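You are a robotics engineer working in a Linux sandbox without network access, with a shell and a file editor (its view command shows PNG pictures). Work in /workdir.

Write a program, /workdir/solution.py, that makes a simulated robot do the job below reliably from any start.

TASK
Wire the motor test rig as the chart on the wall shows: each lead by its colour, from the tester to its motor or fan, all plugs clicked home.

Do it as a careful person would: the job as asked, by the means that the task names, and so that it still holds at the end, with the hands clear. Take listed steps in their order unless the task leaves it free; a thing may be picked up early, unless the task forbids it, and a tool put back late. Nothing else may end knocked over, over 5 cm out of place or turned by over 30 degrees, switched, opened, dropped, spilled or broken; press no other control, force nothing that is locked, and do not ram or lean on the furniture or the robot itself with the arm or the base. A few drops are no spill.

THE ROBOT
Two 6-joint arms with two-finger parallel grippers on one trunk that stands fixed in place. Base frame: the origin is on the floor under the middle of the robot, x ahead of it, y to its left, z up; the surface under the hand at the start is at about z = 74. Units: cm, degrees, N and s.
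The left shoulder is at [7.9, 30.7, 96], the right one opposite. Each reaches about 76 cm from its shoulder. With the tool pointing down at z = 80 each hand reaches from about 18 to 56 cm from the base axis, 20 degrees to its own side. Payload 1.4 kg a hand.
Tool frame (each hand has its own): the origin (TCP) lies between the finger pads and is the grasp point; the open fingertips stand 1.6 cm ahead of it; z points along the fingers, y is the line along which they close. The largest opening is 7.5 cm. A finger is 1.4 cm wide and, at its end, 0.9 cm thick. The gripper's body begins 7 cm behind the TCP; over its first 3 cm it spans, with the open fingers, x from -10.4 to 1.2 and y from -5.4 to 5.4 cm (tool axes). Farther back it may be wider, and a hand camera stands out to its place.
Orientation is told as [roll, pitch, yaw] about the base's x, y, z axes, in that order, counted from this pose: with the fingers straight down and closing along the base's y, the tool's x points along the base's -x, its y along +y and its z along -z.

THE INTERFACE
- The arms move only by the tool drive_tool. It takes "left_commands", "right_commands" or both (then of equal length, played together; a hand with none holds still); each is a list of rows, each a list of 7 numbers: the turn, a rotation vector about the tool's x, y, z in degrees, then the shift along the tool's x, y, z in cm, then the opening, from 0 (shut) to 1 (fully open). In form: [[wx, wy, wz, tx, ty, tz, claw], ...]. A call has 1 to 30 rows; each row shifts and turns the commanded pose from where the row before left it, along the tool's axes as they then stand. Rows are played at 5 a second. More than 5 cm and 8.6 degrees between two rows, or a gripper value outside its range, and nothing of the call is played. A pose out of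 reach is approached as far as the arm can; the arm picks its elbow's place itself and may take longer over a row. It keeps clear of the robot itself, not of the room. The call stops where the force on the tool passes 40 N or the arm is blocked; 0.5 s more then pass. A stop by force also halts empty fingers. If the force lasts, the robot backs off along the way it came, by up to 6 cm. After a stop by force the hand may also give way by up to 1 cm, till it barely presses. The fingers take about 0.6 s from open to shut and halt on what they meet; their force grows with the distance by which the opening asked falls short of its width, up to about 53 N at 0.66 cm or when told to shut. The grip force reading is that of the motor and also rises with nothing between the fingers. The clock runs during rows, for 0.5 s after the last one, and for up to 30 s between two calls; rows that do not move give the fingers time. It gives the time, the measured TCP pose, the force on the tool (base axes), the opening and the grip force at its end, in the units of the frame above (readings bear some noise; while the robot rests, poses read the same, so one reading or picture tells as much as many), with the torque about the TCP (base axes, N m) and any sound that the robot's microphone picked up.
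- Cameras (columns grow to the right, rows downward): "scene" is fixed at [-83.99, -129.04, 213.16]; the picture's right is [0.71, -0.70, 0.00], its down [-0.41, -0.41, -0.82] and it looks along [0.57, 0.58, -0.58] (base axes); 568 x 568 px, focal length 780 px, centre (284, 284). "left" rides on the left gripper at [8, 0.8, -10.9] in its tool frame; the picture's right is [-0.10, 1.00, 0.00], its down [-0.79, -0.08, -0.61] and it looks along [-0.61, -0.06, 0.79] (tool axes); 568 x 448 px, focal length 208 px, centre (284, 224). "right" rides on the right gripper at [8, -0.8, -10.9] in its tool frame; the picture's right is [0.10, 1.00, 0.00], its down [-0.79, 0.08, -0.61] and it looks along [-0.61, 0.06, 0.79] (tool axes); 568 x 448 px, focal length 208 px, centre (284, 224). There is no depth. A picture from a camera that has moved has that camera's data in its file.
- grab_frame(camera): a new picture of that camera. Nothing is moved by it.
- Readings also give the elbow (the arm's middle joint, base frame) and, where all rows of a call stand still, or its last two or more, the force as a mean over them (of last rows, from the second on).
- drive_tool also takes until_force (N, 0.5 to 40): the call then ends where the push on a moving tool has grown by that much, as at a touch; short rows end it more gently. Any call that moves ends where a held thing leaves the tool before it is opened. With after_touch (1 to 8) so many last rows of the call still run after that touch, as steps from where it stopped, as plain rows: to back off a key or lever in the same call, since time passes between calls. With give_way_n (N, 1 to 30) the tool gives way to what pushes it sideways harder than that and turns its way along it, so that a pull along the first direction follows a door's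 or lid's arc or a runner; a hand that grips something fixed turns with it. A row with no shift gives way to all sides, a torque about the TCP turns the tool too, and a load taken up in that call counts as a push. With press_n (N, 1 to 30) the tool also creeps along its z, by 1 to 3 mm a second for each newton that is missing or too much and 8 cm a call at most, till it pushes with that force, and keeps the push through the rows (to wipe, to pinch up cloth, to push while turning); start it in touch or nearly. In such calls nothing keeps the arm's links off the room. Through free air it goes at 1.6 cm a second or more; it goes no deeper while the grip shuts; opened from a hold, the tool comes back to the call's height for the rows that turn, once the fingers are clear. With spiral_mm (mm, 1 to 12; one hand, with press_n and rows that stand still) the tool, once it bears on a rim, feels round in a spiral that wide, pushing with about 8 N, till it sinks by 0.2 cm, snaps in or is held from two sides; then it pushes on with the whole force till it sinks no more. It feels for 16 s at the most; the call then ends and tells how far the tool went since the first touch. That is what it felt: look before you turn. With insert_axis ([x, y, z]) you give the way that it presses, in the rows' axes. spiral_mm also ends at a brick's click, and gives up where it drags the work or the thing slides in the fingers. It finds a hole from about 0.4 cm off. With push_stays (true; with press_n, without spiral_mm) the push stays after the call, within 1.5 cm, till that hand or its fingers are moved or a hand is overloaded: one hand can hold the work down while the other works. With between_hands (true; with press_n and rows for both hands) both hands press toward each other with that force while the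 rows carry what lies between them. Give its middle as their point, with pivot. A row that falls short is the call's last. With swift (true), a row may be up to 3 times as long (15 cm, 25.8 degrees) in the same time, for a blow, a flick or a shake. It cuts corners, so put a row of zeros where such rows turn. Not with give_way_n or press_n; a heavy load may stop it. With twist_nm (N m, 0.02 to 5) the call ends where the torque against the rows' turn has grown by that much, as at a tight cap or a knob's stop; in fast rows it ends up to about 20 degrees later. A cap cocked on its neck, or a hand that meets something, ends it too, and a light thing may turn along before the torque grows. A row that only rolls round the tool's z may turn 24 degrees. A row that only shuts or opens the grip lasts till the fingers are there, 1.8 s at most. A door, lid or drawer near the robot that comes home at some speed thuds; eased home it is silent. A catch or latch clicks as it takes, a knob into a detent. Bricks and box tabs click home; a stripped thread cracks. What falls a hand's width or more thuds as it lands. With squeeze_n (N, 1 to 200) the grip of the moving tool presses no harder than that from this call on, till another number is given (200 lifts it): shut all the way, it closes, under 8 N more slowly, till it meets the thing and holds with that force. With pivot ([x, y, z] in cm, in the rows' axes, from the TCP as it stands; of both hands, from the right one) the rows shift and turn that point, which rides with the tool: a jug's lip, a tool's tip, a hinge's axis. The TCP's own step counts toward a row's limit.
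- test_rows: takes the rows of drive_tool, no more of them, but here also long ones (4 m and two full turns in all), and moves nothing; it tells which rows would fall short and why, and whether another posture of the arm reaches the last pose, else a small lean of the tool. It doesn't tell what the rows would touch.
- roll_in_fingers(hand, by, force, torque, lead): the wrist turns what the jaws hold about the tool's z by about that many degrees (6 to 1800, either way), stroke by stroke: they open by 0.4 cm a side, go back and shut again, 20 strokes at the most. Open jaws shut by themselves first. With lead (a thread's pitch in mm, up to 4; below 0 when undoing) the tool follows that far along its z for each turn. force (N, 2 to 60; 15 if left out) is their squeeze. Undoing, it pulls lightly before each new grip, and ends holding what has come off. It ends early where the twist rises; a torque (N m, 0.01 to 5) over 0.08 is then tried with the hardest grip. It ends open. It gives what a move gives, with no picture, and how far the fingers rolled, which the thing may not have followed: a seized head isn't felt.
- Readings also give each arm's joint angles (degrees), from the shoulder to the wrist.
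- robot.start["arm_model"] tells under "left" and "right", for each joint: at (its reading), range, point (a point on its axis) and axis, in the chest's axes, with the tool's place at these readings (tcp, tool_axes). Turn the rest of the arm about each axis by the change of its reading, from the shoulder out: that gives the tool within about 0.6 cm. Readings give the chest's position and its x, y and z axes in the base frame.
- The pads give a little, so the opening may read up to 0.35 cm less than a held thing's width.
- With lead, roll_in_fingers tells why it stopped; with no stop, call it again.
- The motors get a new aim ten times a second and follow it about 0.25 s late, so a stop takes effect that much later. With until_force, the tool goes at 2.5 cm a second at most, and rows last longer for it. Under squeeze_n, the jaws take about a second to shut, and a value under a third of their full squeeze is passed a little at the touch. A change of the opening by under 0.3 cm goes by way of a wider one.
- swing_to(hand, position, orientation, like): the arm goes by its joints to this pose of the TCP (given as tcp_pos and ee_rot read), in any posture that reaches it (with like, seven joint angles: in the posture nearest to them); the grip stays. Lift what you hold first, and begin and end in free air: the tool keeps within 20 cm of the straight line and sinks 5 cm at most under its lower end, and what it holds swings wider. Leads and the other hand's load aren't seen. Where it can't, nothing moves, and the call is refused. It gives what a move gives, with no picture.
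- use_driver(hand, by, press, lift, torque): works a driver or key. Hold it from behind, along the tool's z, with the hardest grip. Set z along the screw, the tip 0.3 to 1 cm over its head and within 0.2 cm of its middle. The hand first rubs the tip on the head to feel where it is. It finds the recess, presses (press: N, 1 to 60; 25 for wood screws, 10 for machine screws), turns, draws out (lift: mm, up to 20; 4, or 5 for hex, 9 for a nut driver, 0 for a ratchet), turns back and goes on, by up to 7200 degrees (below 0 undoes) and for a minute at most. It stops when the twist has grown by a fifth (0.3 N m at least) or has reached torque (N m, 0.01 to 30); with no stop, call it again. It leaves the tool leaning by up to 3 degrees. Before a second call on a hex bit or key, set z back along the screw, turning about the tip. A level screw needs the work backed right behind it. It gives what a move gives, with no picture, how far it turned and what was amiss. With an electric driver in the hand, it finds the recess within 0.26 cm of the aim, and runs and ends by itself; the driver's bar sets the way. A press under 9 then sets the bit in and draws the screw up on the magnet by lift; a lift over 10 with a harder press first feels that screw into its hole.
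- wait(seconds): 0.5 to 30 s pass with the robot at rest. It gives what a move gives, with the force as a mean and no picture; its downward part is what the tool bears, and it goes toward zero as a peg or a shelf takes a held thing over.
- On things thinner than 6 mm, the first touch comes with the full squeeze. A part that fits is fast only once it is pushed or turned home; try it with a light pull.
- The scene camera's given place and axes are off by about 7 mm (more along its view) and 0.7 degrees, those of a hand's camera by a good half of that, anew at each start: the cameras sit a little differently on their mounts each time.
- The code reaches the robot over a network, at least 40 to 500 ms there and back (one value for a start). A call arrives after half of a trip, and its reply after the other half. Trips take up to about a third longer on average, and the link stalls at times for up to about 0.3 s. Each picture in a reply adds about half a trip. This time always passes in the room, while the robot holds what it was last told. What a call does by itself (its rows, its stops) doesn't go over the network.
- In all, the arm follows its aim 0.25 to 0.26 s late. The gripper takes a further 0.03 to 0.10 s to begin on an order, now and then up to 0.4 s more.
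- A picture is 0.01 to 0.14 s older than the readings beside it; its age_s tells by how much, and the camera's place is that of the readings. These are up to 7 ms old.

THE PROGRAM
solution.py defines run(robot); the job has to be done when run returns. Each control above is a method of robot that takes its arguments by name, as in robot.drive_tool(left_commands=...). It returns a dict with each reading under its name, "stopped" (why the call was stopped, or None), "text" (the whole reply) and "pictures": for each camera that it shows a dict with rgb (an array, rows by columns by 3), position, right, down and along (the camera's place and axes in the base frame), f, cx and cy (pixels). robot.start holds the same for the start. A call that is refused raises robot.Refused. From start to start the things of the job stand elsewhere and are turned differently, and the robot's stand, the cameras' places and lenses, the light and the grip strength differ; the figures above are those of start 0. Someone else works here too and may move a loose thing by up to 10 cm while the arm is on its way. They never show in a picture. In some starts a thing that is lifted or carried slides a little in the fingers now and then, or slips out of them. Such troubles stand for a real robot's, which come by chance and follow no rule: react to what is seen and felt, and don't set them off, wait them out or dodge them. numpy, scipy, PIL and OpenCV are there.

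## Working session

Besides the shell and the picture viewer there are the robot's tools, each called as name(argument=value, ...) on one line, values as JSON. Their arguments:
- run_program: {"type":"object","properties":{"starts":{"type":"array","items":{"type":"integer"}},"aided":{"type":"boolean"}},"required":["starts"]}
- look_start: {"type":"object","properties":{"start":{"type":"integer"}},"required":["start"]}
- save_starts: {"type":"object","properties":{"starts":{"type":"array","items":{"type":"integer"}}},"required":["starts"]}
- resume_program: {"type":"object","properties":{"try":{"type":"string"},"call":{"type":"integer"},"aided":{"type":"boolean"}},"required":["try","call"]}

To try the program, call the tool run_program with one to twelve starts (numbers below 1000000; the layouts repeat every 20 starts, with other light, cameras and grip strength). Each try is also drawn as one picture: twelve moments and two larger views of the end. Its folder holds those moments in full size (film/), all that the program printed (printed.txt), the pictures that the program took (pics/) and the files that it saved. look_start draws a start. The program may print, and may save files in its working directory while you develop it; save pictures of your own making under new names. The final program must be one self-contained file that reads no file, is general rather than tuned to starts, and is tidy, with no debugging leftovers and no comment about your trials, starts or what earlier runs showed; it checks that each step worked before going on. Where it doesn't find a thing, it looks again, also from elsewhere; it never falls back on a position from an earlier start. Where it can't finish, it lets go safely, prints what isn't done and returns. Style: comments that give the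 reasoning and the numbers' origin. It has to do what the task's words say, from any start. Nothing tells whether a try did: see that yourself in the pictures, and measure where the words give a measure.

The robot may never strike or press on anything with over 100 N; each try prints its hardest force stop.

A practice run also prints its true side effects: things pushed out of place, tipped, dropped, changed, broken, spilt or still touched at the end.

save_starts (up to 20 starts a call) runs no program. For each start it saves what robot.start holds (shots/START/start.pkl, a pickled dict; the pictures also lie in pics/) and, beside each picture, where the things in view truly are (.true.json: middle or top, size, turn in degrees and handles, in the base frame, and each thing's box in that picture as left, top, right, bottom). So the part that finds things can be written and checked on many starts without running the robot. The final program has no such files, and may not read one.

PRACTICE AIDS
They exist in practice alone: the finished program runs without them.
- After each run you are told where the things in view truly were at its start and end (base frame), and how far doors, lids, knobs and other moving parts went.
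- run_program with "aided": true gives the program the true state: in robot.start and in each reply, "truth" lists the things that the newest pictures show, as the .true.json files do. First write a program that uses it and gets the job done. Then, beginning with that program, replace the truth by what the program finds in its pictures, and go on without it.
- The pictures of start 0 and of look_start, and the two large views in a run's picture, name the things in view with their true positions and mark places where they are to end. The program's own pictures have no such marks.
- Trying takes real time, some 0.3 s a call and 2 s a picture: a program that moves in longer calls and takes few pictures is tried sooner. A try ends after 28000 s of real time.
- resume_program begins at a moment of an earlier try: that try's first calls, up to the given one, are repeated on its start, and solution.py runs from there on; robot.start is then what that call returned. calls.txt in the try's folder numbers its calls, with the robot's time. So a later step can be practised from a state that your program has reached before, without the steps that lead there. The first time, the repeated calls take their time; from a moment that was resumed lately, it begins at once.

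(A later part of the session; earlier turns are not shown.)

```bash
cd /workdir && cat exp6.py && for s in 2 4; do echo == $s; grep EXP runs/014_start$s/printed.txt | cut -c1-170 | head -150; done
```

```text
COMPLIANCE = np.array([0.72]*3 + [5.7]*3)
def loaded(arm, tool, point, force):
    angles, _ = arm.estimate.angles(arm, tool)
    T, J = arm.chain.forward(angles)
    F = arm.estimate.rig[:3, 0] * force
    lever = arm.estimate.rig[:3, :3] @ (point - tool[:3, 3])
    torque = (np.degrees(J[:3].T @ F) + J[3:].T @ np.cross(lever, F)) / 100
    return arm.chain.forward(angles + COMPLIANCE * torque)[0]
def report(job, arm, tag, socket):
    arm.picture(); T = arm.tool @ job.held[1]
    c = [t for t in arm.robot.truth if t['name'] == job.held[0] + ' plug']
    t = min(c, key=lambda t: np.linalg.norm(t['centre'] - T[:3, 3] - (50.9, 1.23, 78.05)))
    P = pose(np.array(t['centre']) - (50.9, 1.23 + SOCKETS[socket][0], 78.05), pitch=90 - t['tilt'], yaw=t['yaw'] + 90)
    r = [l for l in LOG if l['name'] == 'drive_tool'][-1]['r']
    print('  EXP', tag, 'read tip', apply(T, (TIP, 0, 0)) - (0, SOCKETS[socket][0], 0), 'pitch %.1f yaw %.1f' % (dip(T), heading(T)), 'TRUE tip', apply(P, (TIP, 0, 0)), 90 - t['tilt'], t['yaw'] + 90, 'F', r[arm.side + '_wrist_force'], r.get('heard'))
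def trial(job, arm, socket, dy, dz, taken, full):
    print('EXP TRIAL', arm.side, socket, dy, dz)
    tool = lambda gap, k=1: shifted(at_socket(socket, gap), (0, dy * k, dz * k)) @ inv(job.held[1])
    arm.go(tool(2.0), step=1.5)
    for gap in (1.2, 0.7, 0.4):
        job.check_hold(arm, taken); arm.nudge(tool(gap))
    report(job, arm, 'start', socket)
    off = arm.command @ inv(arm.read)
    tip = np.array([0, SOCKETS[socket][0], 0])
    for gap in (-0.2, -0.6):
        arm.go_read(off @ arm.read_for(tool(gap)), step=0.15)
        report(job, arm, 'gap %s' % gap, socket)
    before = arm.heard['snap']
    for F in (3, 6, 10, 14, 19, 24)[:6 if full else 1]:
        arm.go_read(off @ loaded(arm, tool(-0.8, 0), tip, F), step=0.3, turn=1.0)
        report(job, arm, 'F %s' % F, socket)
        if arm.heard['snap'] > before: break
    arm.go_read(off @ loaded(arm, tool(-0.6, 0), tip, 0), step=0.6, turn=2.0)
    report(job, arm, 'relaxed', socket)
    if arm.heard['snap'] > before:
        before = arm.heard['pop']
        for F in (5, 9, 13, 18, 24, 30):
            arm.go_read(off @ loaded(arm, tool(-0.4, 0), tip, -F), step=0.4, turn=1.5)
            report(job, arm, 'F %s' % -F, socket)
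            if arm.heard['pop'] > before: break
    arm.go(tool(2.0), step=1.5)
def exp_run(self):
    self.begin(); self.survey(COLOURS, 5)
    for arm, sockets, colours in ((self.arms[1], [('tester', 'Z'), ('load', 'Z')], ('red', 'blue')), (self.arms[0], [('tester', 'Z'), ('load', 'Y')], ('yellow', 'green'))):
        self.survey(COLOURS, 5)
        g = min((Grasp.for_plugging(arm, p) for c in colours for p in self.loose[c]), key=self.grasp_cost)
        self.use(arm); anchor = self.other_end(g.plug); self.pick(g); taken = self.held[1]
        for k, socket in enumerate(sockets):
            self.carry(arm, self.arc(arm, anchor, at_socket(socket, 2.2, 2.0)))
            for dy, dz in ((0, .3), (0, .55), (0, -.2), (0, -.35), (.3, .1), (-.3, .1), (.45, .1), (-.45, .1))[:8 if k == 0 else 0]:
                trial(self, arm, socket, dy, dz, taken, False)
            trial(self, arm, socket, 0, 0.1, taken, True)
        self.let_go(arm)
Job.run = exp_run
== 2
EXP TRIAL right ('tester', 'Z') 0 0.3
  EXP start read tip [-0.52 -0.1   0.2 ] pitch 0.4 yaw 0.4 TRUE tip [-0.76 -0.16 -0.09] -14 -1.0 F [-1.8, -1.3, -0.9] None
  EXP gap -0.2 read tip [0.31 0.03 0.36] pitch -0.1 yaw -0.1 TRUE tip [ 0.06 -0.06 -0.05] -12 -1.0 F [2.0, 3.1, -0.3] None
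  EXP gap -0.6 read tip [0.44 0.05 0.26] pitch 0.3 yaw 0.1 TRUE tip [ 0.16  0.04 -0.09] -11 -1.0 F [-4.7, -1.5, 2.6] None
  EXP F 3 read tip [ 0.77 -0.12  0.31] pitch 0.5 yaw -0.1 TRUE tip [ 0.36  0.04 -0.09] -11 -1.0 F [-11.5, -0.8, 5.5] None
  EXP relaxed read tip [0.63 0.06 0.2 ] pitch 0.1 yaw 0.2 TRUE tip [ 0.36  0.04 -0.05] -12 -1.0 F [-4.6, 0.2, 6.8] None
EXP TRIAL right ('tester', 'Z') 0 0.55
  EXP start read tip [-0.38 -0.17  0.31] pitch 0.1 yaw 0.0 TRUE tip [-0.64 -0.26  0.85] -12 -1.0 F [-2.0, -0.7, -0.3] None
  EXP gap -0.2 read tip [ 0.21 -0.05  0.74] pitch -0.2 yaw -0.2 TRUE tip [-0.05 -0.06  1.28] -13 -1.0 F [-0.6, -0.3, 0.7] None
  EXP gap -0.6 read tip [ 0.28 -0.03  0.52] pitch 0.6 yaw 0.2 TRUE tip [-0.04 -0.06  1.15] -12 -1.0 F [-4.6, -2.4, 0.8] None
  EXP F 3 read tip [ 0.45 -0.16  0.13] pitch 1.3 yaw 0.2 TRUE tip [ 0.07 -0.03  0.61] -11 0.0 F [-7.8, 1.7, 2.2] None
  EXP relaxed read tip [ 0.22 -0.04 -0.18] pitch 0.8 yaw 0.4 TRUE tip [ 0.06 -0.16  0.31] -11 -1.0 F [0.3, 1.8, -0.4] None
EXP TRIAL right ('tester', 'Z') 0 -0.2
  EXP start read tip [-0.41 -0.03 -0.23] pitch 0.1 yaw -0.2 TRUE tip [-0.54 -0.03  0.25] -12 0.0 F [-1.9, -2.1, 0.1] None
  EXP gap -0.2 read tip [ 0.22 -0.08 -0.19] pitch 0.1 yaw -0.3 TRUE tip [ 0.06 -0.16  0.35] -12 -1.0 F [-3.8, -2.7, -0.3] None
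  EXP gap -0.6 read tip [ 0.3  -0.07 -0.39] pitch 0.6 yaw -0.0 TRUE tip [ 0.16 -0.13  0.15] -12 0.0 F [-2.2, -2.3, 0.0] None
  EXP F 3 read tip [ 0.58 -0.14 -0.27] pitch 1.7 yaw 0.5 TRUE tip [ 0.28  0.   -0.09] -8 1.0 F [-5.0, 2.3, -2.5] None
  EXP relaxed read tip [ 0.29  0.18 -0.36] pitch 1.0 yaw 0.8 TRUE tip [ 0.28 -0.03 -0.05] -9 0.0 F [2.6, 2.0, -1.0] None
EXP TRIAL right ('tester', 'Z') 0 -0.35
  EXP start read tip [-0.35 -0.01 -0.28] pitch 0.2 yaw -0.1 TRUE tip [-0.53 -0.06  0.18] -10 -1.0 F [0.4, 0.6, 0.4] None
  EXP gap -0.2 read tip [ 0.17 -0.02 -0.46] pitch -0.1 yaw 0.0 TRUE tip [-0.03 -0.06 -0.02] -10 -1.0 F [-1.6, -1.7, 1.6] None
  EXP gap -0.6 read tip [ 0.38 -0.02 -0.5 ] pitch 0.2 yaw 0.2 TRUE tip [ 0.18 -0.06 -0.05] -9 -1.0 F [-4.0, -2.6, 1.4] None
  EXP F 3 read tip [ 0.67 -0.09 -0.34] pitch 1.2 yaw 0.5 TRUE tip [ 0.28 -0.03 -0.09] -8 0.0 F [-8.2, -0.4, -0.9] None
  EXP relaxed read tip [ 0.4  0.2 -0.4] pitch 0.6 yaw 0.7 TRUE tip [ 0.28 -0.03 -0.05] -9 0.0 F [2.9, 3.3, -1.6] None
EXP TRIAL right ('tester', 'Z') 0.3 0.1
  EXP start read tip [-0.37  0.18  0.19] pitch -0.1 yaw -0.2 TRUE tip [-0.53  0.17  0.58] -10 0.0 F [-0.1, -0.3, 0.9] None
  EXP gap -0.2 read tip [ 0.2   0.25 -0.04] pitch -0.1 yaw -0.3 TRUE tip [-0.03  0.27  0.38] -10 0.0 F [-3.0, -2.2, 0.8] None
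  EXP gap -0.6 read tip [ 0.26  0.22 -0.26] pitch 0.8 yaw 0.2 TRUE tip [-0.02  0.27  0.15] -9 0.0 F [-3.7, -1.6, 2.3] None
  EXP F 3 read tip [ 0.45  0.08 -0.35] pitch 1.5 yaw 0.8 TRUE tip [0.08 0.2  0.01] -8 1.0 F [-8.5, -0.8, -0.8] None
  EXP relaxed read tip [ 0.27  0.14 -0.46] pitch 1.0 yaw 0.7 TRUE tip [ 0.08  0.1  -0.09] -8 1.0 F [0.1, 1.4, 0.6] None
EXP TRIAL right ('tester', 'Z') -0.3 0.1
  EXP start read tip [-0.31 -0.33  0.11] pitch -0.0 yaw -0.3 TRUE tip [-0.52 -0.3   0.45] -9 1.0 F [-0.4, 0.0, -2.1] None
  EXP gap -0.2 read tip [ 0.24 -0.23  0.25] pitch -0.2 yaw -0.1 TRUE tip [-0.03 -0.2   0.68] -10 1.0 F [-0.4, -0.2, -0.1] None
  EXP gap -0.6 read tip [ 0.28 -0.23  0.05] pitch 0.5 yaw 0.6 TRUE tip [-0.02 -0.16  0.45] -9 2.0 F [-4.2, -1.5, 1.7] None
  EXP F 3 read tip [ 0.51 -0.26 -0.11] pitch 1.5 yaw 0.6 TRUE tip [ 0.08 -0.06  0.21] -8 2.0 F [-7.7, -1.4, 0.1] None
  EXP relaxed read tip [ 0.23  0.05 -0.28] pitch 1.1 yaw 0.9 TRUE tip [ 0.08 -0.06  0.11] -8 2.0 F [-2.1, -2.1, -1.2] None
EXP TRIAL right ('tester', 'Z') 0.45 0.1
  EXP start read tip [-0.32  0.43  0.23] pitch -0.3 yaw 0.0 TRUE tip [-0.53  0.5   0.68] -10 1.0 F [-3.3, -2.5, 0.7] None
  EXP gap -0.2 read tip [0.21 0.55 0.2 ] pitch 0.1 yaw -0.1 TRUE tip [-0.02  0.6   0.65] -9 1.0 F [0.7, 0.4, 0.7] None
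  EXP gap -0.6 read tip [ 0.31  0.57 -0.06] pitch 0.8 yaw 0.2 TRUE tip [-0.02  0.64  0.45] -9 2.0 F [-3.2, -1.2, 0.9] None
  EXP F 3 read tip [ 0.48  0.34 -0.08] pitch 1.5 yaw 0.7 TRUE tip [0.08 0.64 0.31] -8 2.0 F [-6.4, 3.1, 0.8] None
  EXP relaxed read tip [ 0.24  0.25 -0.29] pitch 1.1 yaw 0.6 TRUE tip [0.08 0.34 0.11] -8 2.0 F [-3.0, -3.8, 0.4] None
EXP TRIAL right ('tester', 'Z') -0.45 0.1
  EXP start read tip [-0.34 -0.5   0.09] pitch -0.1 yaw -0.1 TRUE tip [-0.53 -0.5   0.48] -10 1.0 F [2.1, 4.3, -1.8] None
  EXP gap -0.2 read tip [ 0.19 -0.4   0.22] pitch -0.2 yaw 0.1 TRUE tip [-0.03 -0.4   0.68] -10 1.0 F [-2.2, -1.8, 0.8] None
  EXP gap -0.6 read tip [ 0.24 -0.39 -0.04] pitch 0.8 yaw 0.6 TRUE tip [-0.02 -0.36  0.35] -9 2.0 F [-4.6, -1.2, 0.0] None
  EXP F 3 read tip [ 0.39 -0.41 -0.13] pitch 1.7 yaw 0.2 TRUE tip [ 0.08 -0.3   0.21] -8 1.0 F [-8.9, -1.6, 1.2] None
  EXP relaxed read tip [ 0.17 -0.14 -0.31] pitch 0.9 yaw 0.6 TRUE tip [-0.02 -0.2   0.05] -9 1.0 F [1.0, 1.4, -1.1] None
EXP TRIAL right ('tester', 'Z') 0 0.1
  EXP start read tip [-0.41 -0.02  0.13] pitch 0.3 yaw 0.0 TRUE tip [-0.52 -0.06  0.55] -9 -1.0 F [-1.4, -1.1, 2.2] None
  EXP gap -0.2 read tip [ 0.18 -0.1   0.03] pitch -0.1 yaw -0.1 TRUE tip [-0.02 -0.16  0.45] -9 -1.0 F [-1.8, -0.7, 0.4] None
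  EXP gap -0.6 read tip [ 0.29 -0.05 -0.12] pitch 0.5 yaw 0.2 TRUE tip [ 0.08 -0.16  0.25] -9 -1.0 F [-3.8, -1.6, 1.3] None
  EXP F 3 read tip [ 0.6  -0.11 -0.22] pitch 1.1 yaw 0.4 TRUE tip [ 0.19 -0.03 -0.05] -6 0.0 F [-6.2, 1.6, 0.0] None
  EXP F 6 read tip [ 0.9  -0.17 -0.11] pitch 1.5 yaw 0.5 TRUE tip [ 0.39 -0.03 -0.08] -5 0.0 F [-10.0, -0.4, -4.5] None
  EXP F 10 read tip [ 1.42 -0.27  0.14] pitch 1.5 yaw -0.1 TRUE tip [ 0.8  -0.03 -0.05] -3 0.0 F [-13.9, -1.6, -6.5] snap
  EXP relaxed read tip [ 0.77  0.36 -0.09] pitch 0.1 yaw 0.5 TRUE tip [ 0.8  -0.03 -0.02] -4 0.0 F [5.1, 0.2, -3.6] None
  EXP F -5 read tip [-0.11  0.51 -0.42] pitch -0.3 yaw 0.8 TRUE tip [-0.01  0.04 -0.05] -6 -1.0 F [0.9, -1.3, 5.6] pop
EXP TRIAL right ('load', 'Z') 0 0.1
  EXP start read tip [-0.45 -0.04 -0.03] pitch 0.3 yaw 0.1 TRUE tip [-0.61 -0.1   0.22] -5 -1.0 F [1.2, 1.2, -1.5] None
  EXP gap -0.2 read tip [0.16 0.04 0.15] pitch 0.2 yaw -0.0 TRUE tip [-0.01 -0.    0.45] -6 -1.0 F [-2.0, -0.7, 2.1] None
  EXP gap -0.6 read tip [ 0.24  0.03 -0.18] pitch 1.1 yaw 0.2 TRUE tip [ 0.1   0.03 -0.08] -2 0.0 F [-1.9, 0.1, -0.9] None
  EXP F 3 read tip [ 0.57 -0.01 -0.07] pitch 1.2 yaw 0.2 TRUE tip [ 0.3   0.13 -0.02] -1 0.0 F [-7.3, -0.6, -1.3] None
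  EXP F 6 read tip [ 0.8  -0.07  0.08] pitch 1.4 yaw 0.1 TRUE tip [ 0.4   0.03 -0.02] -1 0.0 F [-8.7, 0.5, -2.7] None
  EXP F 10 read tip [ 1.39 -0.13  0.51] pitch 0.8 yaw -0.2 TRUE tip [ 0.79  0.03 -0.05] 6 0.0 F [-9.8, 0.2, -4.5] snap
  EXP relaxed read tip [0.87 0.3  0.23] pitch -0.4 yaw 0.2 TRUE tip [ 0.79 -0.   -0.05] 6 -1.0 F [5.5, 0.5, -3.3] None
  EXP F -5 read tip [ 0.34  0.43 -0.02] pitch -0.8 yaw 0.1 TRUE tip [ 0.6  -0.   -0.08] 4 -1.0 F [9.8, 0.0, 0.5] None
  EXP F -9 read tip [-4.17 -0.88 -3.74] pitch 9.8 yaw 2.0 TRUE tip [-4.12 -1.14 -3.51] 8 1.0 F [0.1, 0.3, 3.7] pop
EXP TRIAL left ('tester', 'Z') 0 0.3
  EXP start read tip [-0.47 -0.01  0.16] pitch 0.3 yaw -0.2 TRUE tip [-0.5  -0.03  0.12] 1 0.0 F [-2.0, 0.7, 0.6] None
  EXP gap -0.2 read tip [ 0.1  -0.05  0.2 ] pitch 0.1 yaw -0.0 TRUE tip [ 0.1  -0.13  0.15] 0 0.0 F [-3.2, 1.9, 0.6] None
  EXP gap -0.6 read tip [ 0.24 -0.01  0.07] pitch 0.5 yaw -0.2 TRUE tip [ 0.2  -0.13 -0.05] 3 0.0 F [-5.2, 2.7, 3.1] None
  EXP F 3 read tip [0.71 0.24 0.09] pitch 0.4 yaw -0.1 TRUE tip [ 0.5  -0.03 -0.05] 3 0.0 F [-12.2, 1.8, 5.9] None
  EXP relaxed read tip [ 0.5  -0.    0.02] pitch 0.0 yaw -0.1 TRUE tip [ 0.5  -0.03 -0.02] 2 0.0 F [-3.2, 1.1, 4.5] None
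EXP TRIAL left ('tester', 'Z') 0 0.55
  EXP start read tip [-0.46  0.04  0.4 ] pitch -0.0 yaw -0.2 TRUE tip [-0.5   0.07  0.32] 1 0.0 F [-0.9, 1.3, 0.7] None
  EXP gap -0.2 read tip [ 0.1  -0.05  0.54] pitch 0.1 yaw -0.3 TRUE tip [ 0.1  -0.13  0.38] 2 0.0 F [-3.2, 2.0, 0.9] None
  EXP gap -0.6 read tip [ 0.17 -0.09  0.24] pitch 1.0 yaw -0.8 TRUE tip [ 0.1  -0.16  0.15] 3 -1.0 F [-7.4, 2.9, 2.7] None
  EXP F 3 read tip [0.73 0.22 0.1 ] pitch 0.8 yaw -0.2 TRUE tip [ 0.5  -0.06 -0.05] 3 -1.0 F [-12.9, 1.8, 5.4] None
  EXP relaxed read tip [0.57 0.02 0.01] pitch 0.0 yaw -0.1 TRUE tip [ 0.5  -0.03 -0.02] 2 0.0 F [-3.0, 0.1, 3.9] None
EXP TRIAL left ('tester', 'Z') 0 -0.2
  EXP start read tip [-0.37 -0.07 -0.14] pitch -0.2 yaw 0.1 TRUE tip [-0.4  -0.03 -0.22] 2 0.0 F [-1.6, 1.6, 0.2] None
  EXP gap -0.2 read tip [ 0.11  0.02 -0.34] pitch 0.3 yaw -0.2 TRUE tip [ 0.1  -0.03 -0.42] 2 0.0 F [-0.9, 0.5, 1.1] None
  EXP gap -0.6 read tip [ 0.17  0.07 -0.7 ] pitch 1.4 yaw -0.6 TRUE tip [ 0.1  -0.06 -0.75] 3 -1.0 F [-4.2, 1.0, 1.6] None
  EXP F 3 read tip [ 0.35  0.23 -0.5 ] pitch 2.3 yaw -0.7 TRUE tip [ 0.1   0.04 -0.78] 4 -1.0 F [-6.3, 0.2, -2.8] None
  EXP relaxed read tip [ 0.12  0.11 -0.56] pitch 1.5 yaw -0.8 TRUE tip [-0.    0.14 -0.78] 4 -1.0 F [1.3, -3.2, -1.3] None
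EXP TRIAL left ('tester', 'Z') 0 -0.35
  EXP start read tip [-0.25 -0.07 -0.35] pitch -0.0 yaw 0.0 TRUE tip [-0.3  -0.13 -0.42] 2 0.0 F [-2.1, 1.8, 0.6] None
  EXP gap -0.2 read tip [ 0.12 -0.04 -0.39] pitch 0.1 yaw 0.2 TRUE tip [ 0.1  -0.03 -0.52] 2 0.0 F [-1.7, 0.7, 0.1] None
  EXP gap -0.6 read tip [ 0.15 -0.08 -0.72] pitch 0.8 yaw -0.3 TRUE tip [ 0.1  -0.13 -0.75] 3 0.0 F [-4.2, 2.0, 0.6] None
  EXP F 3 read tip [ 0.35  0.14 -0.56] pitch 1.9 yaw -0.6 TRUE tip [ 0.1  -0.06 -0.78] 4 -1.0 F [-5.8, -2.2, -1.7] None
  EXP relaxed read tip [ 0.14  0.05 -0.5 ] pitch 1.3 yaw -0.5 TRUE tip [-0.    0.07 -0.68] 4 0.0 F [2.0, -3.7, -2.8] None
EXP TRIAL left ('tester', 'Z') 0.3 0.1
  EXP start read tip [-0.4   0.17  0.01] pitch 0.1 yaw -0.2 TRUE tip [-0.4   0.17 -0.02] 2 0.0 F [-2.3, 1.9, 1.4] None
  EXP gap -0.2 read tip [0.08 0.33 0.01] pitch 0.3 yaw -0.1 TRUE tip [-0.    0.27 -0.12] 2 0.0 F [-1.4, 1.1, 0.3] None
  EXP gap -0.6 read tip [ 0.16  0.37 -0.12] pitch 1.0 yaw -0.2 TRUE tip [ 0.1   0.27 -0.25] 3 0.0 F [-5.4, 1.6, 1.3] None
  EXP F 3 read tip [ 0.34  0.51 -0.26] pitch 1.8 yaw -0.2 TRUE tip [ 0.1   0.27 -0.38] 4 0.0 F [-11.8, 2.7, 3.0] None
  EXP relaxed read tip [ 0.08  0.18 -0.48] pitch 1.5 yaw -0.4 TRUE tip [-0.    0.27 -0.68] 4 0.0 F [-0.4, -0.4, -1.4] None
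EXP TRIAL left ('tester', 'Z') -0.3 0.1
  EXP start read tip [-0.39 -0.29  0.1 ] pitch -0.1 yaw -0.2 TRUE tip [-0.4  -0.23 -0.02] 2 0.0 F [0.0, 0.2, 2.1] None
  EXP gap -0.2 read tip [ 0.09 -0.21 -0.03] pitch 0.3 yaw -0.1 TRUE tip [-0.   -0.23 -0.12] 2 0.0 F [-1.3, 0.8, -1.4] None
  EXP gap -0.6 read tip [ 0.16 -0.2  -0.27] pitch 1.2 yaw -0.4 TRUE tip [ 0.1  -0.23 -0.35] 3 0.0 F [-4.0, 1.1, 1.9] None
  EXP F 3 read tip [ 0.34  0.08 -0.43] pitch 2.1 yaw -0.6 TRUE tip [ 0.1  -0.26 -0.58] 4 -1.0 F [-11.3, 0.0, 5.9] None
  EXP relaxed read tip [ 0.09  0.02 -0.58] pitch 1.4 yaw -0.6 TRUE tip [-0.    0.04 -0.78] 4 -1.0 F [0.0, -1.7, 0.7] None
EXP TRIAL left ('tester', 'Z') 0.45 0.1
  EXP start read tip [-0.36  0.33  0.14] pitch -0.2 yaw -0.3 TRUE tip [-0.4   0.37 -0.02] 2 0.0 F [-2.2, 1.7, 0.9] None
  EXP gap -0.2 read tip [0.11 0.48 0.04] pitch 0.2 yaw -0.1 TRUE tip [-0.    0.47 -0.15] 3 0.0 F [-4.2, 2.7, 0.7] None
  EXP gap -0.6 read tip [ 0.15  0.5  -0.26] pitch 1.1 yaw -0.3 TRUE tip [-0.    0.47 -0.35] 3 0.0 F [-5.3, 1.9, 1.6] None
  EXP F 3 read tip [ 0.32  0.6  -0.33] pitch 2.1 yaw -0.0 TRUE tip [-0.01  0.37 -0.52] 5 0.0 F [-11.9, 3.4, 1.7] None
  EXP relaxed read tip [ 0.11  0.32 -0.52] pitch 1.7 yaw -0.3 TRUE tip [-0.    0.37 -0.68] 4 0.0 F [-1.7, 2.3, 0.1] None
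< truncated lines 167-184 >
...ne
  EXP gap -0.6 read tip [ 0.41  0.01 -0.03] pitch 0.3 yaw 0.1 TRUE tip [ 0.3   0.02 -0.08] 1 1.0 F [-8.5, -0.3, 5.7] None
  EXP F 3 read tip [0.93 0.06 0.05] pitch 0.5 yaw 0.1 TRUE tip [ 0.7  -0.01 -0.08] 1 0.0 F [-8.5, 0.9, 4.0] snap
  EXP relaxed read tip [ 0.75 -0.08 -0.02] pitch -0.2 yaw -0.0 TRUE tip [ 0.7   0.02 -0.05] 0 1.0 F [-0.1, -0.1, 2.3] None
  EXP F -5 read tip [ 0.3  -0.4  -0.26] pitch -0.4 yaw -0.2 TRUE tip [ 0.6   0.02 -0.05] 0 1.0 F [6.0, 0.9, 1.7] None
  EXP F -9 read tip [-4.11  0.85 -3.84] pitch 9.7 yaw -1.4 TRUE tip [-4.01  1.16 -3.52] 5 -1.0 F [-1.1, 2.2, 2.9] pop
== 4
EXP TRIAL right ('tester', 'Z') 0 0.3
  EXP start read tip [-0.39 -0.01  0.34] pitch 0.3 yaw 0.3 TRUE tip [-0.6  -0.1   0.22] 1 1.0 F [0.3, 1.1, -0.1] None
  EXP gap -0.2 read tip [ 0.22 -0.05  0.21] pitch 0.2 yaw -0.1 TRUE tip [-0.1   0.    0.12] 1 1.0 F [-0.2, 1.3, -0.3] None
  EXP gap -0.6 read tip [ 0.36 -0.    0.09] pitch 0.6 yaw 0.2 TRUE tip [-0.    0.   -0.02] 2 1.0 F [-1.0, 0.4, 0.6] None
  EXP F 3 read tip [ 0.79 -0.17  0.1 ] pitch 0.6 yaw -0.0 TRUE tip [ 0.4   0.   -0.02] 2 1.0 F [-10.0, -2.9, 3.3] None
  EXP relaxed read tip [0.62 0.03 0.03] pitch 0.1 yaw 0.0 TRUE tip [ 0.4   0.   -0.12] 2 1.0 F [-1.4, -0.1, 3.2] None
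EXP TRIAL right ('tester', 'Z') 0 0.55
  EXP start read tip [-0.35  0.05  0.67] pitch -0.4 yaw 0.1 TRUE tip [-0.6   0.1   0.52] 1 1.0 F [-0.4, 0.0, -0.3] None
  EXP gap -0.2 read tip [ 0.21 -0.07  0.44] pitch 0.1 yaw 0.0 TRUE tip [-0.1  -0.1   0.32] 1 1.0 F [-2.4, -1.6, 0.2] None
  EXP gap -0.6 read tip [ 0.36 -0.06  0.26] pitch 0.7 yaw 0.2 TRUE tip [-0.    0.    0.18] 2 1.0 F [-3.6, -2.1, 0.9] None
  EXP F 3 read tip [ 0.85 -0.2   0.11] pitch 0.7 yaw 0.2 TRUE tip [ 0.4   0.   -0.05] 3 1.0 F [-9.5, -0.6, 4.7] None
  EXP relaxed read tip [0.63 0.02 0.09] pitch 0.1 yaw 0.2 TRUE tip [ 0.4   0.   -0.05] 3 1.0 F [-1.5, 0.0, 2.8] None
EXP TRIAL right ('tester', 'Z') 0 -0.2
  EXP start read tip [-0.36  0.06 -0.12] pitch 0.1 yaw -0.2 TRUE tip [-0.6   0.   -0.35] 3 1.0 F [-0.9, -0.2, 0.7] None
  EXP gap -0.2 read tip [ 0.16 -0.07 -0.4 ] pitch 0.1 yaw 0.0 TRUE tip [-0.1  -0.1  -0.65] 3 1.0 F [-0.9, -1.1, 0.4] None
  EXP gap -0.6 read tip [ 0.3  -0.07 -0.51] pitch 0.8 yaw 0.3 TRUE tip [-0.01  0.04 -0.78] 4 2.0 F [-4.3, -2.1, 0.2] None
  EXP F 3 read tip [ 0.53 -0.22 -0.37] pitch 1.8 yaw 0.4 TRUE tip [ 0.09 -0.06 -0.72] 5 2.0 F [-7.6, -1.1, 0.9] None
  EXP relaxed read tip [ 0.3  0.  -0.5] pitch 1.3 yaw 0.6 TRUE tip [-0.01 -0.06 -0.82] 5 2.0 F [-0.7, -0.4, -0.9] None
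EXP TRIAL right ('tester', 'Z') 0 -0.35
  EXP start read tip [-0.24 -0.   -0.25] pitch -0.2 yaw -0.3 TRUE tip [-0.4  -0.13 -0.22] 2 0.0 F [0.5, 0.8, -0.4] None
  EXP gap -0.2 read tip [ 0.17 -0.05 -0.39] pitch -0.0 yaw -0.1 TRUE tip [-0.1  -0.13 -0.35] 3 0.0 F [-0.9, 0.1, 0.3] None
  EXP gap -0.6 read tip [ 0.33 -0.13 -0.53] pitch 0.5 yaw 0.1 TRUE tip [ 0.1  -0.23 -0.45] 3 0.0 F [-3.0, -0.6, 0.2] None
  EXP F 3 read tip [ 0.51 -0.22 -0.43] pitch 1.3 yaw 0.3 TRUE tip [ 0.1  -0.2  -0.48] 4 1.0 F [-4.7, 0.9, -0.5] None
  EXP relaxed read tip [ 0.21 -0.06 -0.44] pitch 1.0 yaw 0.6 TRUE tip [-0.   -0.3  -0.48] 4 1.0 F [0.8, 0.4, -0.1] None
EXP TRIAL right ('tester', 'Z') 0.3 0.1
  EXP start read tip [-0.37  0.4   0.2 ] pitch -0.3 yaw -0.1 TRUE tip [-0.6   0.4   0.08] 2 1.0 F [-0.2, 0.1, 1.6] None
  EXP gap -0.2 read tip [0.26 0.32 0.21] pitch 0.1 yaw 0.2 TRUE tip [-0.    0.3   0.05] 3 1.0 F [0.0, 0.8, -0.7] None
  EXP gap -0.6 read tip [ 0.38  0.24 -0.02] pitch 0.7 yaw 0.4 TRUE tip [ 0.1   0.3  -0.25] 3 1.0 F [-2.6, -0.9, 0.2] None
  EXP F 3 read tip [ 0.57  0.04 -0.12] pitch 1.4 yaw 0.7 TRUE tip [ 0.09  0.24 -0.38] 4 2.0 F [-11.1, 0.3, 1.5] None
  EXP relaxed read tip [ 0.33  0.06 -0.25] pitch 1.0 yaw 0.6 TRUE tip [-0.    0.   -0.45] 3 1.0 F [2.0, 3.6, -1.7] None
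EXP TRIAL right ('tester', 'Z') -0.3 0.1
  EXP start read tip [-0.39 -0.31  0.09] pitch -0.2 yaw 0.1 TRUE tip [-0.6  -0.3  -0.02] 2 1.0 F [-3.4, -2.3, 1.1] None
  EXP gap -0.2 read tip [ 0.29 -0.31  0.14] pitch -0.2 yaw 0.0 TRUE tip [-0.   -0.3   0.08] 2 1.0 F [-4.2, -3.0, 1.9] None
  EXP gap -0.6 read tip [ 0.35 -0.32 -0.07] pitch 0.8 yaw 0.3 TRUE tip [-0.   -0.3  -0.15] 3 1.0 F [-5.0, -3.3, 1.4] None
  EXP F 3 read tip [ 0.5  -0.42 -0.15] pitch 1.7 yaw -0.1 TRUE tip [ 0.1  -0.3  -0.38] 4 1.0 F [-11.0, -3.8, 3.0] None
  EXP relaxed read tip [ 0.27 -0.15 -0.35] pitch 1.4 yaw 0.4 TRUE tip [-0.   -0.2  -0.48] 4 1.0 F [-2.8, -2.9, 1.5] None
EXP TRIAL right ('tester', 'Z') 0.45 0.1
  EXP start read tip [-0.35  0.42  0.17] pitch 0.1 yaw -0.2 TRUE tip [-0.6   0.37 -0.02] 2 0.0 F [-1.6, -1.1, 0.6] None
  EXP gap -0.2 read tip [0.17 0.39 0.09] pitch 0.0 yaw 0.2 TRUE tip [-0.1   0.4  -0.02] 2 1.0 F [-1.1, -1.5, 0.6] None
  EXP gap -0.6 read tip [ 0.41  0.46 -0.14] pitch 0.4 yaw 0.5 TRUE tip [ 0.1   0.5  -0.35] 3 1.0 F [-3.8, -2.1, 1.0] None
  EXP F 3 read tip [ 0.61  0.16 -0.23] pitch 1.5 yaw 1.2 TRUE tip [ 0.09  0.34 -0.48] 4 2.0 F [-7.6, 2.4, 0.3] None
  EXP relaxed read tip [ 0.32  0.03 -0.32] pitch 0.9 yaw 0.8 TRUE tip [-0.   -0.1  -0.55] 3 1.0 F [0.6, 0.3, -0.4] None
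EXP TRIAL right ('tester', 'Z') -0.45 0.1
  EXP start read tip [-0.47 -0.45  0.11] pitch 0.1 yaw 0.4 TRUE tip [-0.8  -0.5  -0.12] 2 1.0 F [-1.5, -0.8, 1.0] None
  EXP gap -0.2 read tip [ 0.34 -0.46  0.05] pitch -0.3 yaw -0.2 TRUE tip [-0.   -0.53 -0.12] 2 0.0 F [-2.5, -2.0, 0.9] None
  EXP gap -0.6 read tip [ 0.37 -0.51 -0.12] pitch 0.4 yaw 0.0 TRUE tip [-0.   -0.5  -0.32] 2 1.0 F [-5.4, -1.5, 2.0] None
  EXP F 3 read tip [ 0.54 -0.57 -0.21] pitch 1.5 yaw -0.1 TRUE tip [-0.   -0.4  -0.48] 4 1.0 F [-12.3, -4.5, 3.3] None
  EXP relaxed read tip [ 0.29 -0.25 -0.43] pitch 0.9 yaw -0.0 TRUE tip [-0.   -0.43 -0.65] 3 0.0 F [-2.3, -2.4, 0.8] None
EXP TRIAL right ('tester', 'Z') 0 0.1
  EXP start read tip [-0.4   0.06  0.1 ] pitch 0.1 yaw -0.1 TRUE tip [-0.6   0.07 -0.02] 2 0.0 F [-2.2, -1.9, 0.3] None
  EXP gap -0.2 read tip [ 0.29 -0.07  0.08] pitch 0.3 yaw -0.0 TRUE tip [-0.   -0.13 -0.05] 3 0.0 F [-2.9, -3.0, 1.3] None
  EXP gap -0.6 read tip [ 0.47 -0.07  0.09] pitch 0.5 yaw 0.0 TRUE tip [ 0.2   0.   -0.05] 3 1.0 F [-5.0, -2.8, 2.9] None
  EXP F 3 read tip [ 0.84 -0.17  0.14] pitch 0.7 yaw 0.4 TRUE tip [ 0.4   0.   -0.05] 3 1.0 F [-11.8, -2.4, 3.0] None
  EXP F 6 read tip [ 1.23 -0.2   0.24] pitch 1.0 yaw 0.1 TRUE tip [ 0.7   0.   -0.08] 4 1.0 F [-10.4, -0.8, 0.0] None
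  EXP F 10 read tip [ 1.57 -0.32  0.44] pitch 1.1 yaw -0.1 TRUE tip [ 0.8  -0.1  -0.08] 4 1.0 F [-14.1, 2.4, -3.6] snap
  EXP relaxed read tip [0.87 0.22 0.1 ] pitch -0.2 yaw 0.5 TRUE tip [ 0.8   0.   -0.02] 2 1.0 F [2.4, 1.0, -0.7] None
  EXP F -5 read tip [ 0.18  0.38 -0.08] pitch -0.5 yaw 0.8 TRUE tip [ 0.4  -0.03 -0.08] 1 0.0 F [5.8, 0.9, 3.1] None
  EXP F -9 read tip [-3.48 -0.23 -3.06] pitch 7.6 yaw 3.7 TRUE tip [-3.53 -0.5  -3.08] 10 4.0 F [1.6, 0.4, 2.0] pop
EXP TRIAL right ('load', 'Z') 0 0.1
  EXP start read tip [-0.37 -0.01  0.13] pitch 0.3 yaw 0.1 TRUE tip [-0.5  -0.07 -0.05] 3 0.0 F [-1.2, -0.1, 0.9] None
  EXP gap -0.2 read tip [0.2  0.14 0.12] pitch 0.0 yaw -0.0 TRUE tip [ 0.1   0.03 -0.02] 2 0.0 F [1.8, 1.7, -0.4] None
  EXP gap -0.6 read tip [0.39 0.04 0.06] pitch 0.3 yaw -0.1 TRUE tip [ 0.2   0.03 -0.05] 3 0.0 F [-5.0, 0.6, 4.2] None
  EXP F 3 read tip [ 0.76 -0.05  0.16] pitch 0.5 yaw -0.2 TRUE tip [ 0.4   0.03 -0.05] 3 0.0 F [-8.7, -0.6, 4.3] None
  EXP F 6 read tip [ 1.11 -0.04  0.31] pitch 0.5 yaw -0.2 TRUE tip [ 0.7   0.03 -0.05] 3 0.0 F [-6.6, 0.7, -1.9] snap
  EXP relaxed read tip [0.75 0.28 0.06] pitch -0.2 yaw 0.1 TRUE tip [ 0.7   0.03 -0.02] 2 0.0 F [0.1, -0.8, 2.3] None
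  EXP F -5 read tip [ 0.34  0.39 -0.16] pitch -0.7 yaw 0.2 TRUE tip [ 0.6   0.03 -0.08] 1 0.0 F [8.5, -0.5, 0.5] None
  EXP F -9 read tip [-0.38  0.3  -0.52] pitch 0.0 yaw 0.4 TRUE tip [-0.    0.03 -0.08] 1 0.0 F [1.0, -0.1, 13.0] pop
EXP TRIAL left ('tester', 'Z') 0 0.3
  EXP start read tip [-0.42  0.06  0.26] pitch 0.0 yaw 0.1 TRUE tip [-0.4   0.1   0.12] 1 1.0 F [-1.6, 0.6, 0.3] None
  EXP gap -0.2 read tip [-0.01 -0.08  0.14] pitch 0.5 yaw 0.2 TRUE tip [-0.    0.   -0.05] 3 1.0 F [-2.2, 1.5, 0.4] None
  EXP gap -0.6 read tip [ 0.23 -0.05  0.1 ] pitch 0.8 yaw -0.0 TRUE tip [ 0.2  -0.1  -0.05] 3 1.0 F [-7.3, 1.8, 5.1] None
  EXP F 3 read tip [0.6  0.08 0.17] pitch 0.9 yaw -0.2 TRUE tip [ 0.5   0.   -0.08] 4 1.0 F [-10.1, 1.3, 6.4] None
  EXP relaxed read tip [ 0.45 -0.05  0.07] pitch 0.2 yaw -0.3 TRUE tip [ 0.5  -0.1  -0.05] 3 1.0 F [-4.9, 0.9, 6.2] None
EXP TRIAL left ('tester', 'Z') 0 0.55
  EXP start read tip [-0.47  0.06  0.43] pitch 0.0 yaw -0.2 TRUE tip [-0.4   0.1   0.28] 2 1.0 F [-1.8, 0.4, 0.9] None
  EXP gap -0.2 read tip [ 0.04 -0.05  0.41] pitch 0.5 yaw -0.4 TRUE tip [0.1  0.   0.28] 2 1.0 F [-6.0, 2.3, 2.2] None
  EXP gap -0.6 read tip [ 0.12 -0.05  0.19] pitch 1.2 yaw -0.7 TRUE tip [ 0.09  0.   -0.02] 5 1.0 F [-4.3, 2.5, 1.5] None
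  EXP F 3 read tip [0.79 0.05 0.21] pitch 0.9 yaw -0.2 TRUE tip [ 0.69  0.   -0.12] 5 1.0 F [-10.1, 1.6, 2.7] None
  EXP relaxed read tip [ 0.59 -0.08  0.14] pitch -0.1 yaw -0.3 TRUE tip [ 0.7   0.   -0.08] 4 1.0 F [-3.2, 1.8, 1.0] None
EXP TRIAL left ('tester', 'Z') 0 -0.2
  EXP start read tip [-0.38  0.01 -0.11] pitch -0.2 yaw 0.1 TRUE tip [-0.3   0.   -0.38] 4 1.0 F [-2.9, 1.4, 0.3] None
  EXP gap -0.2 read tip [ 0.02 -0.01 -0.45] pitch 0.4 yaw -0.4 TRUE tip [-0.01  0.   -0.72] 5 1.0 F [-2.1, 1.5, 0.1] None
  EXP gap -0.6 read tip [ 0.03  0.02 -0.65] pitch 1.2 yaw -0.7 TRUE tip [-0.01 -0.03 -0.95] 6 0.0 F [-7.6, 2.6, 1.8] None
  EXP F 3 read tip [ 0.26  0.13 -0.56] pitch 2.3 yaw -0.9 TRUE tip [ 0.09 -0.03 -0.98] 7 0.0 F [-8.9, 0.8, -0.9] None
  EXP relaxed read tip [ 0.04 -0.07 -0.71] pitch 1.9 yaw -1.0 TRUE tip [-0.01 -0.03 -1.08] 7 0.0 F [-1.4, 1.4, 0.2] None
EXP TRIAL left ('tester', 'Z') 0 -0.35
  EXP start read tip [-0.48 -0.04 -0.44] pitch 0.2 yaw -0.0 TRUE tip [-0.41  0.   -0.72] 5 1.0 F [-1.9, 1.5, 0.9] None
  EXP gap -0.2 read tip [ 0.03  0.08 -0.42] pitch 0.4 yaw -0.1 TRUE tip [-0.01  0.1  -0.72] 5 1.0 F [-2.6, 1.6, 1.3] None
  EXP gap -0.6 read tip [ 0.1   0.05 -0.69] pitch 1.3 yaw -0.5 TRUE tip [-0.01  0.1  -0.95] 6 1.0 F [-4.8, 1.0, 1.5] None
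  EXP F 3 read tip [ 0.25  0.21 -0.56] pitch 2.4 yaw -0.8 TRUE tip [ 0.09  0.07 -0.98] 7 0.0 F [-7.4, -1.1, 0.2] None
  EXP relaxed read tip [ 0.05  0.07 -0.62] pitch 2.0 yaw -0.7 TRUE tip [-0.01  0.07 -0.98] 7 0.0 F [-3.4, 2.6, 0.8] None
EXP TRIAL left ('tester', 'Z') 0.3 0.1
  EXP start read tip [-0.37  0.12  0.17] pitch -0.1 yaw -0.1 TRUE tip [-0.2   0.3  -0.08] 4 1.0 F [-2.2, 2.2, 0.2] None
  EXP gap -0.2 read tip [-0.02  0.41 -0.05] pitch 0.2 yaw 0.2 TRUE tip [-0.    0.5  -0.38] 4 1.0 F [-1.6, -0.1, -0.6] None
  EXP gap -0.6 read tip [ 0.05  0.38 -0.32] pitch 1.2 yaw -0.3 TRUE tip [-0.01  0.4  -0.62] 5 1.0 F [-5.3, 1.3, 2.2] None
  EXP F 3 read tip [ 0.21  0.48 -0.46] pitch 2.3 yaw -0.4 TRUE tip [ 0.09  0.37 -0.85] 6 0.0 F [-10.3, 2.6, 1.3] None
  EXP relaxed read tip [-0.04  0.23 -0.63] pitch 1.6 yaw -0.5 TRUE tip [-0.01  0.4  -0.92] 5 1.0 F [-0.7, -0.1, 0.1] None
EXP TRIAL left ('tester', 'Z') -0.3 0.1
  EXP start read tip [-0.36 -0.31  0.14] pitch -0.1 yaw 0.2 TRUE tip [-0.3  -0.3  -0.08] 4 1.0 F [-2.4, 2.4, 0.3] None
  EXP gap -0.2 read tip [ 0.06 -0.2   0.  ] pitch 0.6 yaw 0.3 TRUE tip [ 0.1  -0.2  -0.18] 4 1.0 F [-3.6, 2.6, 1.5] None
  EXP gap -0.6 read tip [ 0.16 -0.1  -0.06] pitch 0.9 yaw -0.0 TRUE tip [ 0.09 -0.1  -0.22] 5 1.0 F [-7.9, -0.7, 7.3] None
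  EXP F 3 read tip [0.53 0.12 0.03] pitch 1.5 yaw -0.3 TRUE tip [ 0.4  -0.03 -0.02] 2 0.0 F [-10.6, 1.0, 4.9] None
  EXP relaxed read tip [ 0.41 -0.06 -0.06] pitch 0.5 yaw -0.2 TRUE tip [ 0.5   0.   -0.08] 1 1.0 F [-2.8, 0.4, 4.6] None
EXP TRIAL left ('tester', 'Z') 0.45 0.1
  EXP start read tip [-0.36  0.45  0.16] pitch 0.1 yaw 0.0 TRUE tip [-0.3   0.5   0.02] 1 1.0 F [-2.2, 1.7, 0.1] None
  EXP gap -0.2 read tip [-0.01  0.52 -0.05] pitch 0.2 yaw 0.0 TRUE tip [-0.    0.6  -0.18] 1 1.0 F [-2.1, 1.8, 0.8] None
  EXP gap -0.6 read tip [ 0.03  0.48 -0.31] pitch 1.0 yaw -0.4 TRUE tip [ 0.1   0.5  -0.42] 2 1.0 F [-4.1, 1.0, 0.2] None
  EXP F 3 read tip [ 0.18  0.52 -0.36] pitch 1.9 yaw -0.2 TRUE tip [ 0.1   0.5  -0.55] 3 1.0 F [-8.4, -0.9, 4.3] None
  EXP relaxed read tip [-0.04  0.24 -0.58] pitch 1.6 yaw -0.4 TRUE tip [-0.    0.4  -0.75] 3 1.0 F [-1.1, 0.0, 0.3] None
EXP TRIAL left ('tester', 'Z') -0.45 0.1
  EXP start read tip [-0.42 -0.52  0.14] pitch -0.2 yaw -0.2 TRUE tip [-0.3  -0.4   0.02] 1 1.0 F [-0.9, -0.1, 2.5] None
  EXP gap -0.2 read tip [-0.   -0.37 -0.07] pitch 0.6 yaw -0.1 TRUE tip [-0.   -0.3  -0.22] 2 1.0 F [-2.0, 2.1, 0.4] None
  EXP gap -0.6 read tip [ 0.04 -0.34 -0.3 ] pitch 1.3 yaw -0.2 TRUE tip [-0.   -0.3  -0.42] 2 1.0 F [-3.9, 1.5, 1.5] None
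  EXP F 3 read tip [ 0.27 -0.1  -0.48] pitch 2.0 yaw -0.7 TRUE tip [ 0.1  -0.23 -0.65] 3 0.0 F [-10.0, -1.3, 1.0] None
  EXP relaxed read tip [ 0.01 -0.13 -0.7 ] pitch 1.7 yaw -0.9 TRUE tip [-0.   -0.03 -0.85] 3 0.0 F [-3.7, 2.7, -0.4] None
EXP TRIAL left ('tester', 'Z') 0 0.1
  EXP start read tip [-0.35  0.09  0.06] pitch -0.1 yaw -0.2 TRUE tip [-0.3   0.2  -0.08] 1 1.0 F [-0.5, -1.1, 1.0] None
  EXP gap -0.2 read tip [ 0.05 -0.01  0.08] pitch -0.0 yaw -0.1 TRUE tip [ 0.1   0.   -0.02] 2 1.0 F [-2.7, 1.1, 1.5] None
  EXP gap -0.6 read tip [0.2  0.02 0.05] pitch 0.5 yaw -0.3 TRUE tip [ 0.2   0.   -0.02] 2 1.0 F [-6.1, 1.2, 3.0] None
  EXP F 3 read tip [0.61 0.11 0.12] pitch 1.1 yaw -0.2 TRUE tip [ 0.5   0.   -0.05] 3 1.0 F [-9.6, 2.0, 3.3] None
  EXP F 6 read tip [1.07 0.16 0.25] pitch 0.9 yaw 0.1 TRUE tip [ 0.8   0.   -0.05] 3 1.0 F [-8.9, -0.7, 0.8] snap
  EXP relaxed read tip [ 0.61 -0.31  0.05] pitch 0.1 yaw -0.3 TRUE tip [ 0.8   0.   -0.12] 2 1.0 F [-1.2, 0.7, 1.4] None
  EXP F -5 read tip [ 0.18 -0.56 -0.11] pitch -0.6 yaw -0.5 TRUE tip [ 0.7   0.   -0.05] 0 1.0 F [8.6, -0.8, 1.3] None
  EXP F -9 read tip [-3.79  0.31 -3.2 ] pitch 8.0 yaw -3.4 TRUE tip [-3.52  0.6  -3.21] 8 -2.0 F [0.7, 1.4, 2.0] pop
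EXP TRIAL left ('load', 'Y') 0 0.1
  EXP start read tip [-0.31  0.02  0.11] pitch 0.2 yaw 0.2 TRUE tip [-0.3   0.12  0.02] 1 1.0 F [-1.6, 1.4, 0.4] None
  EXP gap -0.2 read tip [ 0.08 -0.07 -0.03] pitch 0.3 yaw -0.2 TRUE tip [ 0.1   0.02 -0.05] 0 1.0 F [-2.6, -1.2, 2.5] None
  EXP gap -0.6 read tip [ 0.35 -0.09 -0.07] pitch 0.5 yaw -0.3 TRUE tip [ 0.3   0.02 -0.05] 0 1.0 F [-8.3, 2.4, 7.2] None
  EXP F 3 read tip [ 0.77 -0.03  0.06] pitch 0.6 yaw -0.3 TRUE tip [ 0.6   0.02 -0.08] 1 1.0 F [-9.5, 1.3, 4.4] None
  EXP F 6 read tip [1.1  0.02 0.26] pitch 0.4 yaw -0.1 TRUE tip [ 0.8   0.02 -0.08] 1 1.0 F [-5.3, -2.7, -1.6] snap
  EXP relaxed read tip [ 0.74 -0.3   0.04] pitch -0.5 yaw -0.6 TRUE tip [ 0.8  -0.01 -0.02] -1 0.0 F [5.4, -1.6, -3.5] None
  EXP F -5 read tip [ 0.17 -0.44 -0.23] pitch -0.8 yaw -0.9 TRUE tip [0.5  0.02 0.02] -2 1.0 F [8.4, -1.6, 0.2] None
  EXP F -9 read tip [-3.9   0.67 -3.75] pitch 8.8 yaw -1.8 TRUE tip [-3.7   1.06 -3.48] 4 -1.0 F [1.3, -0.2, 2.3] pop
```

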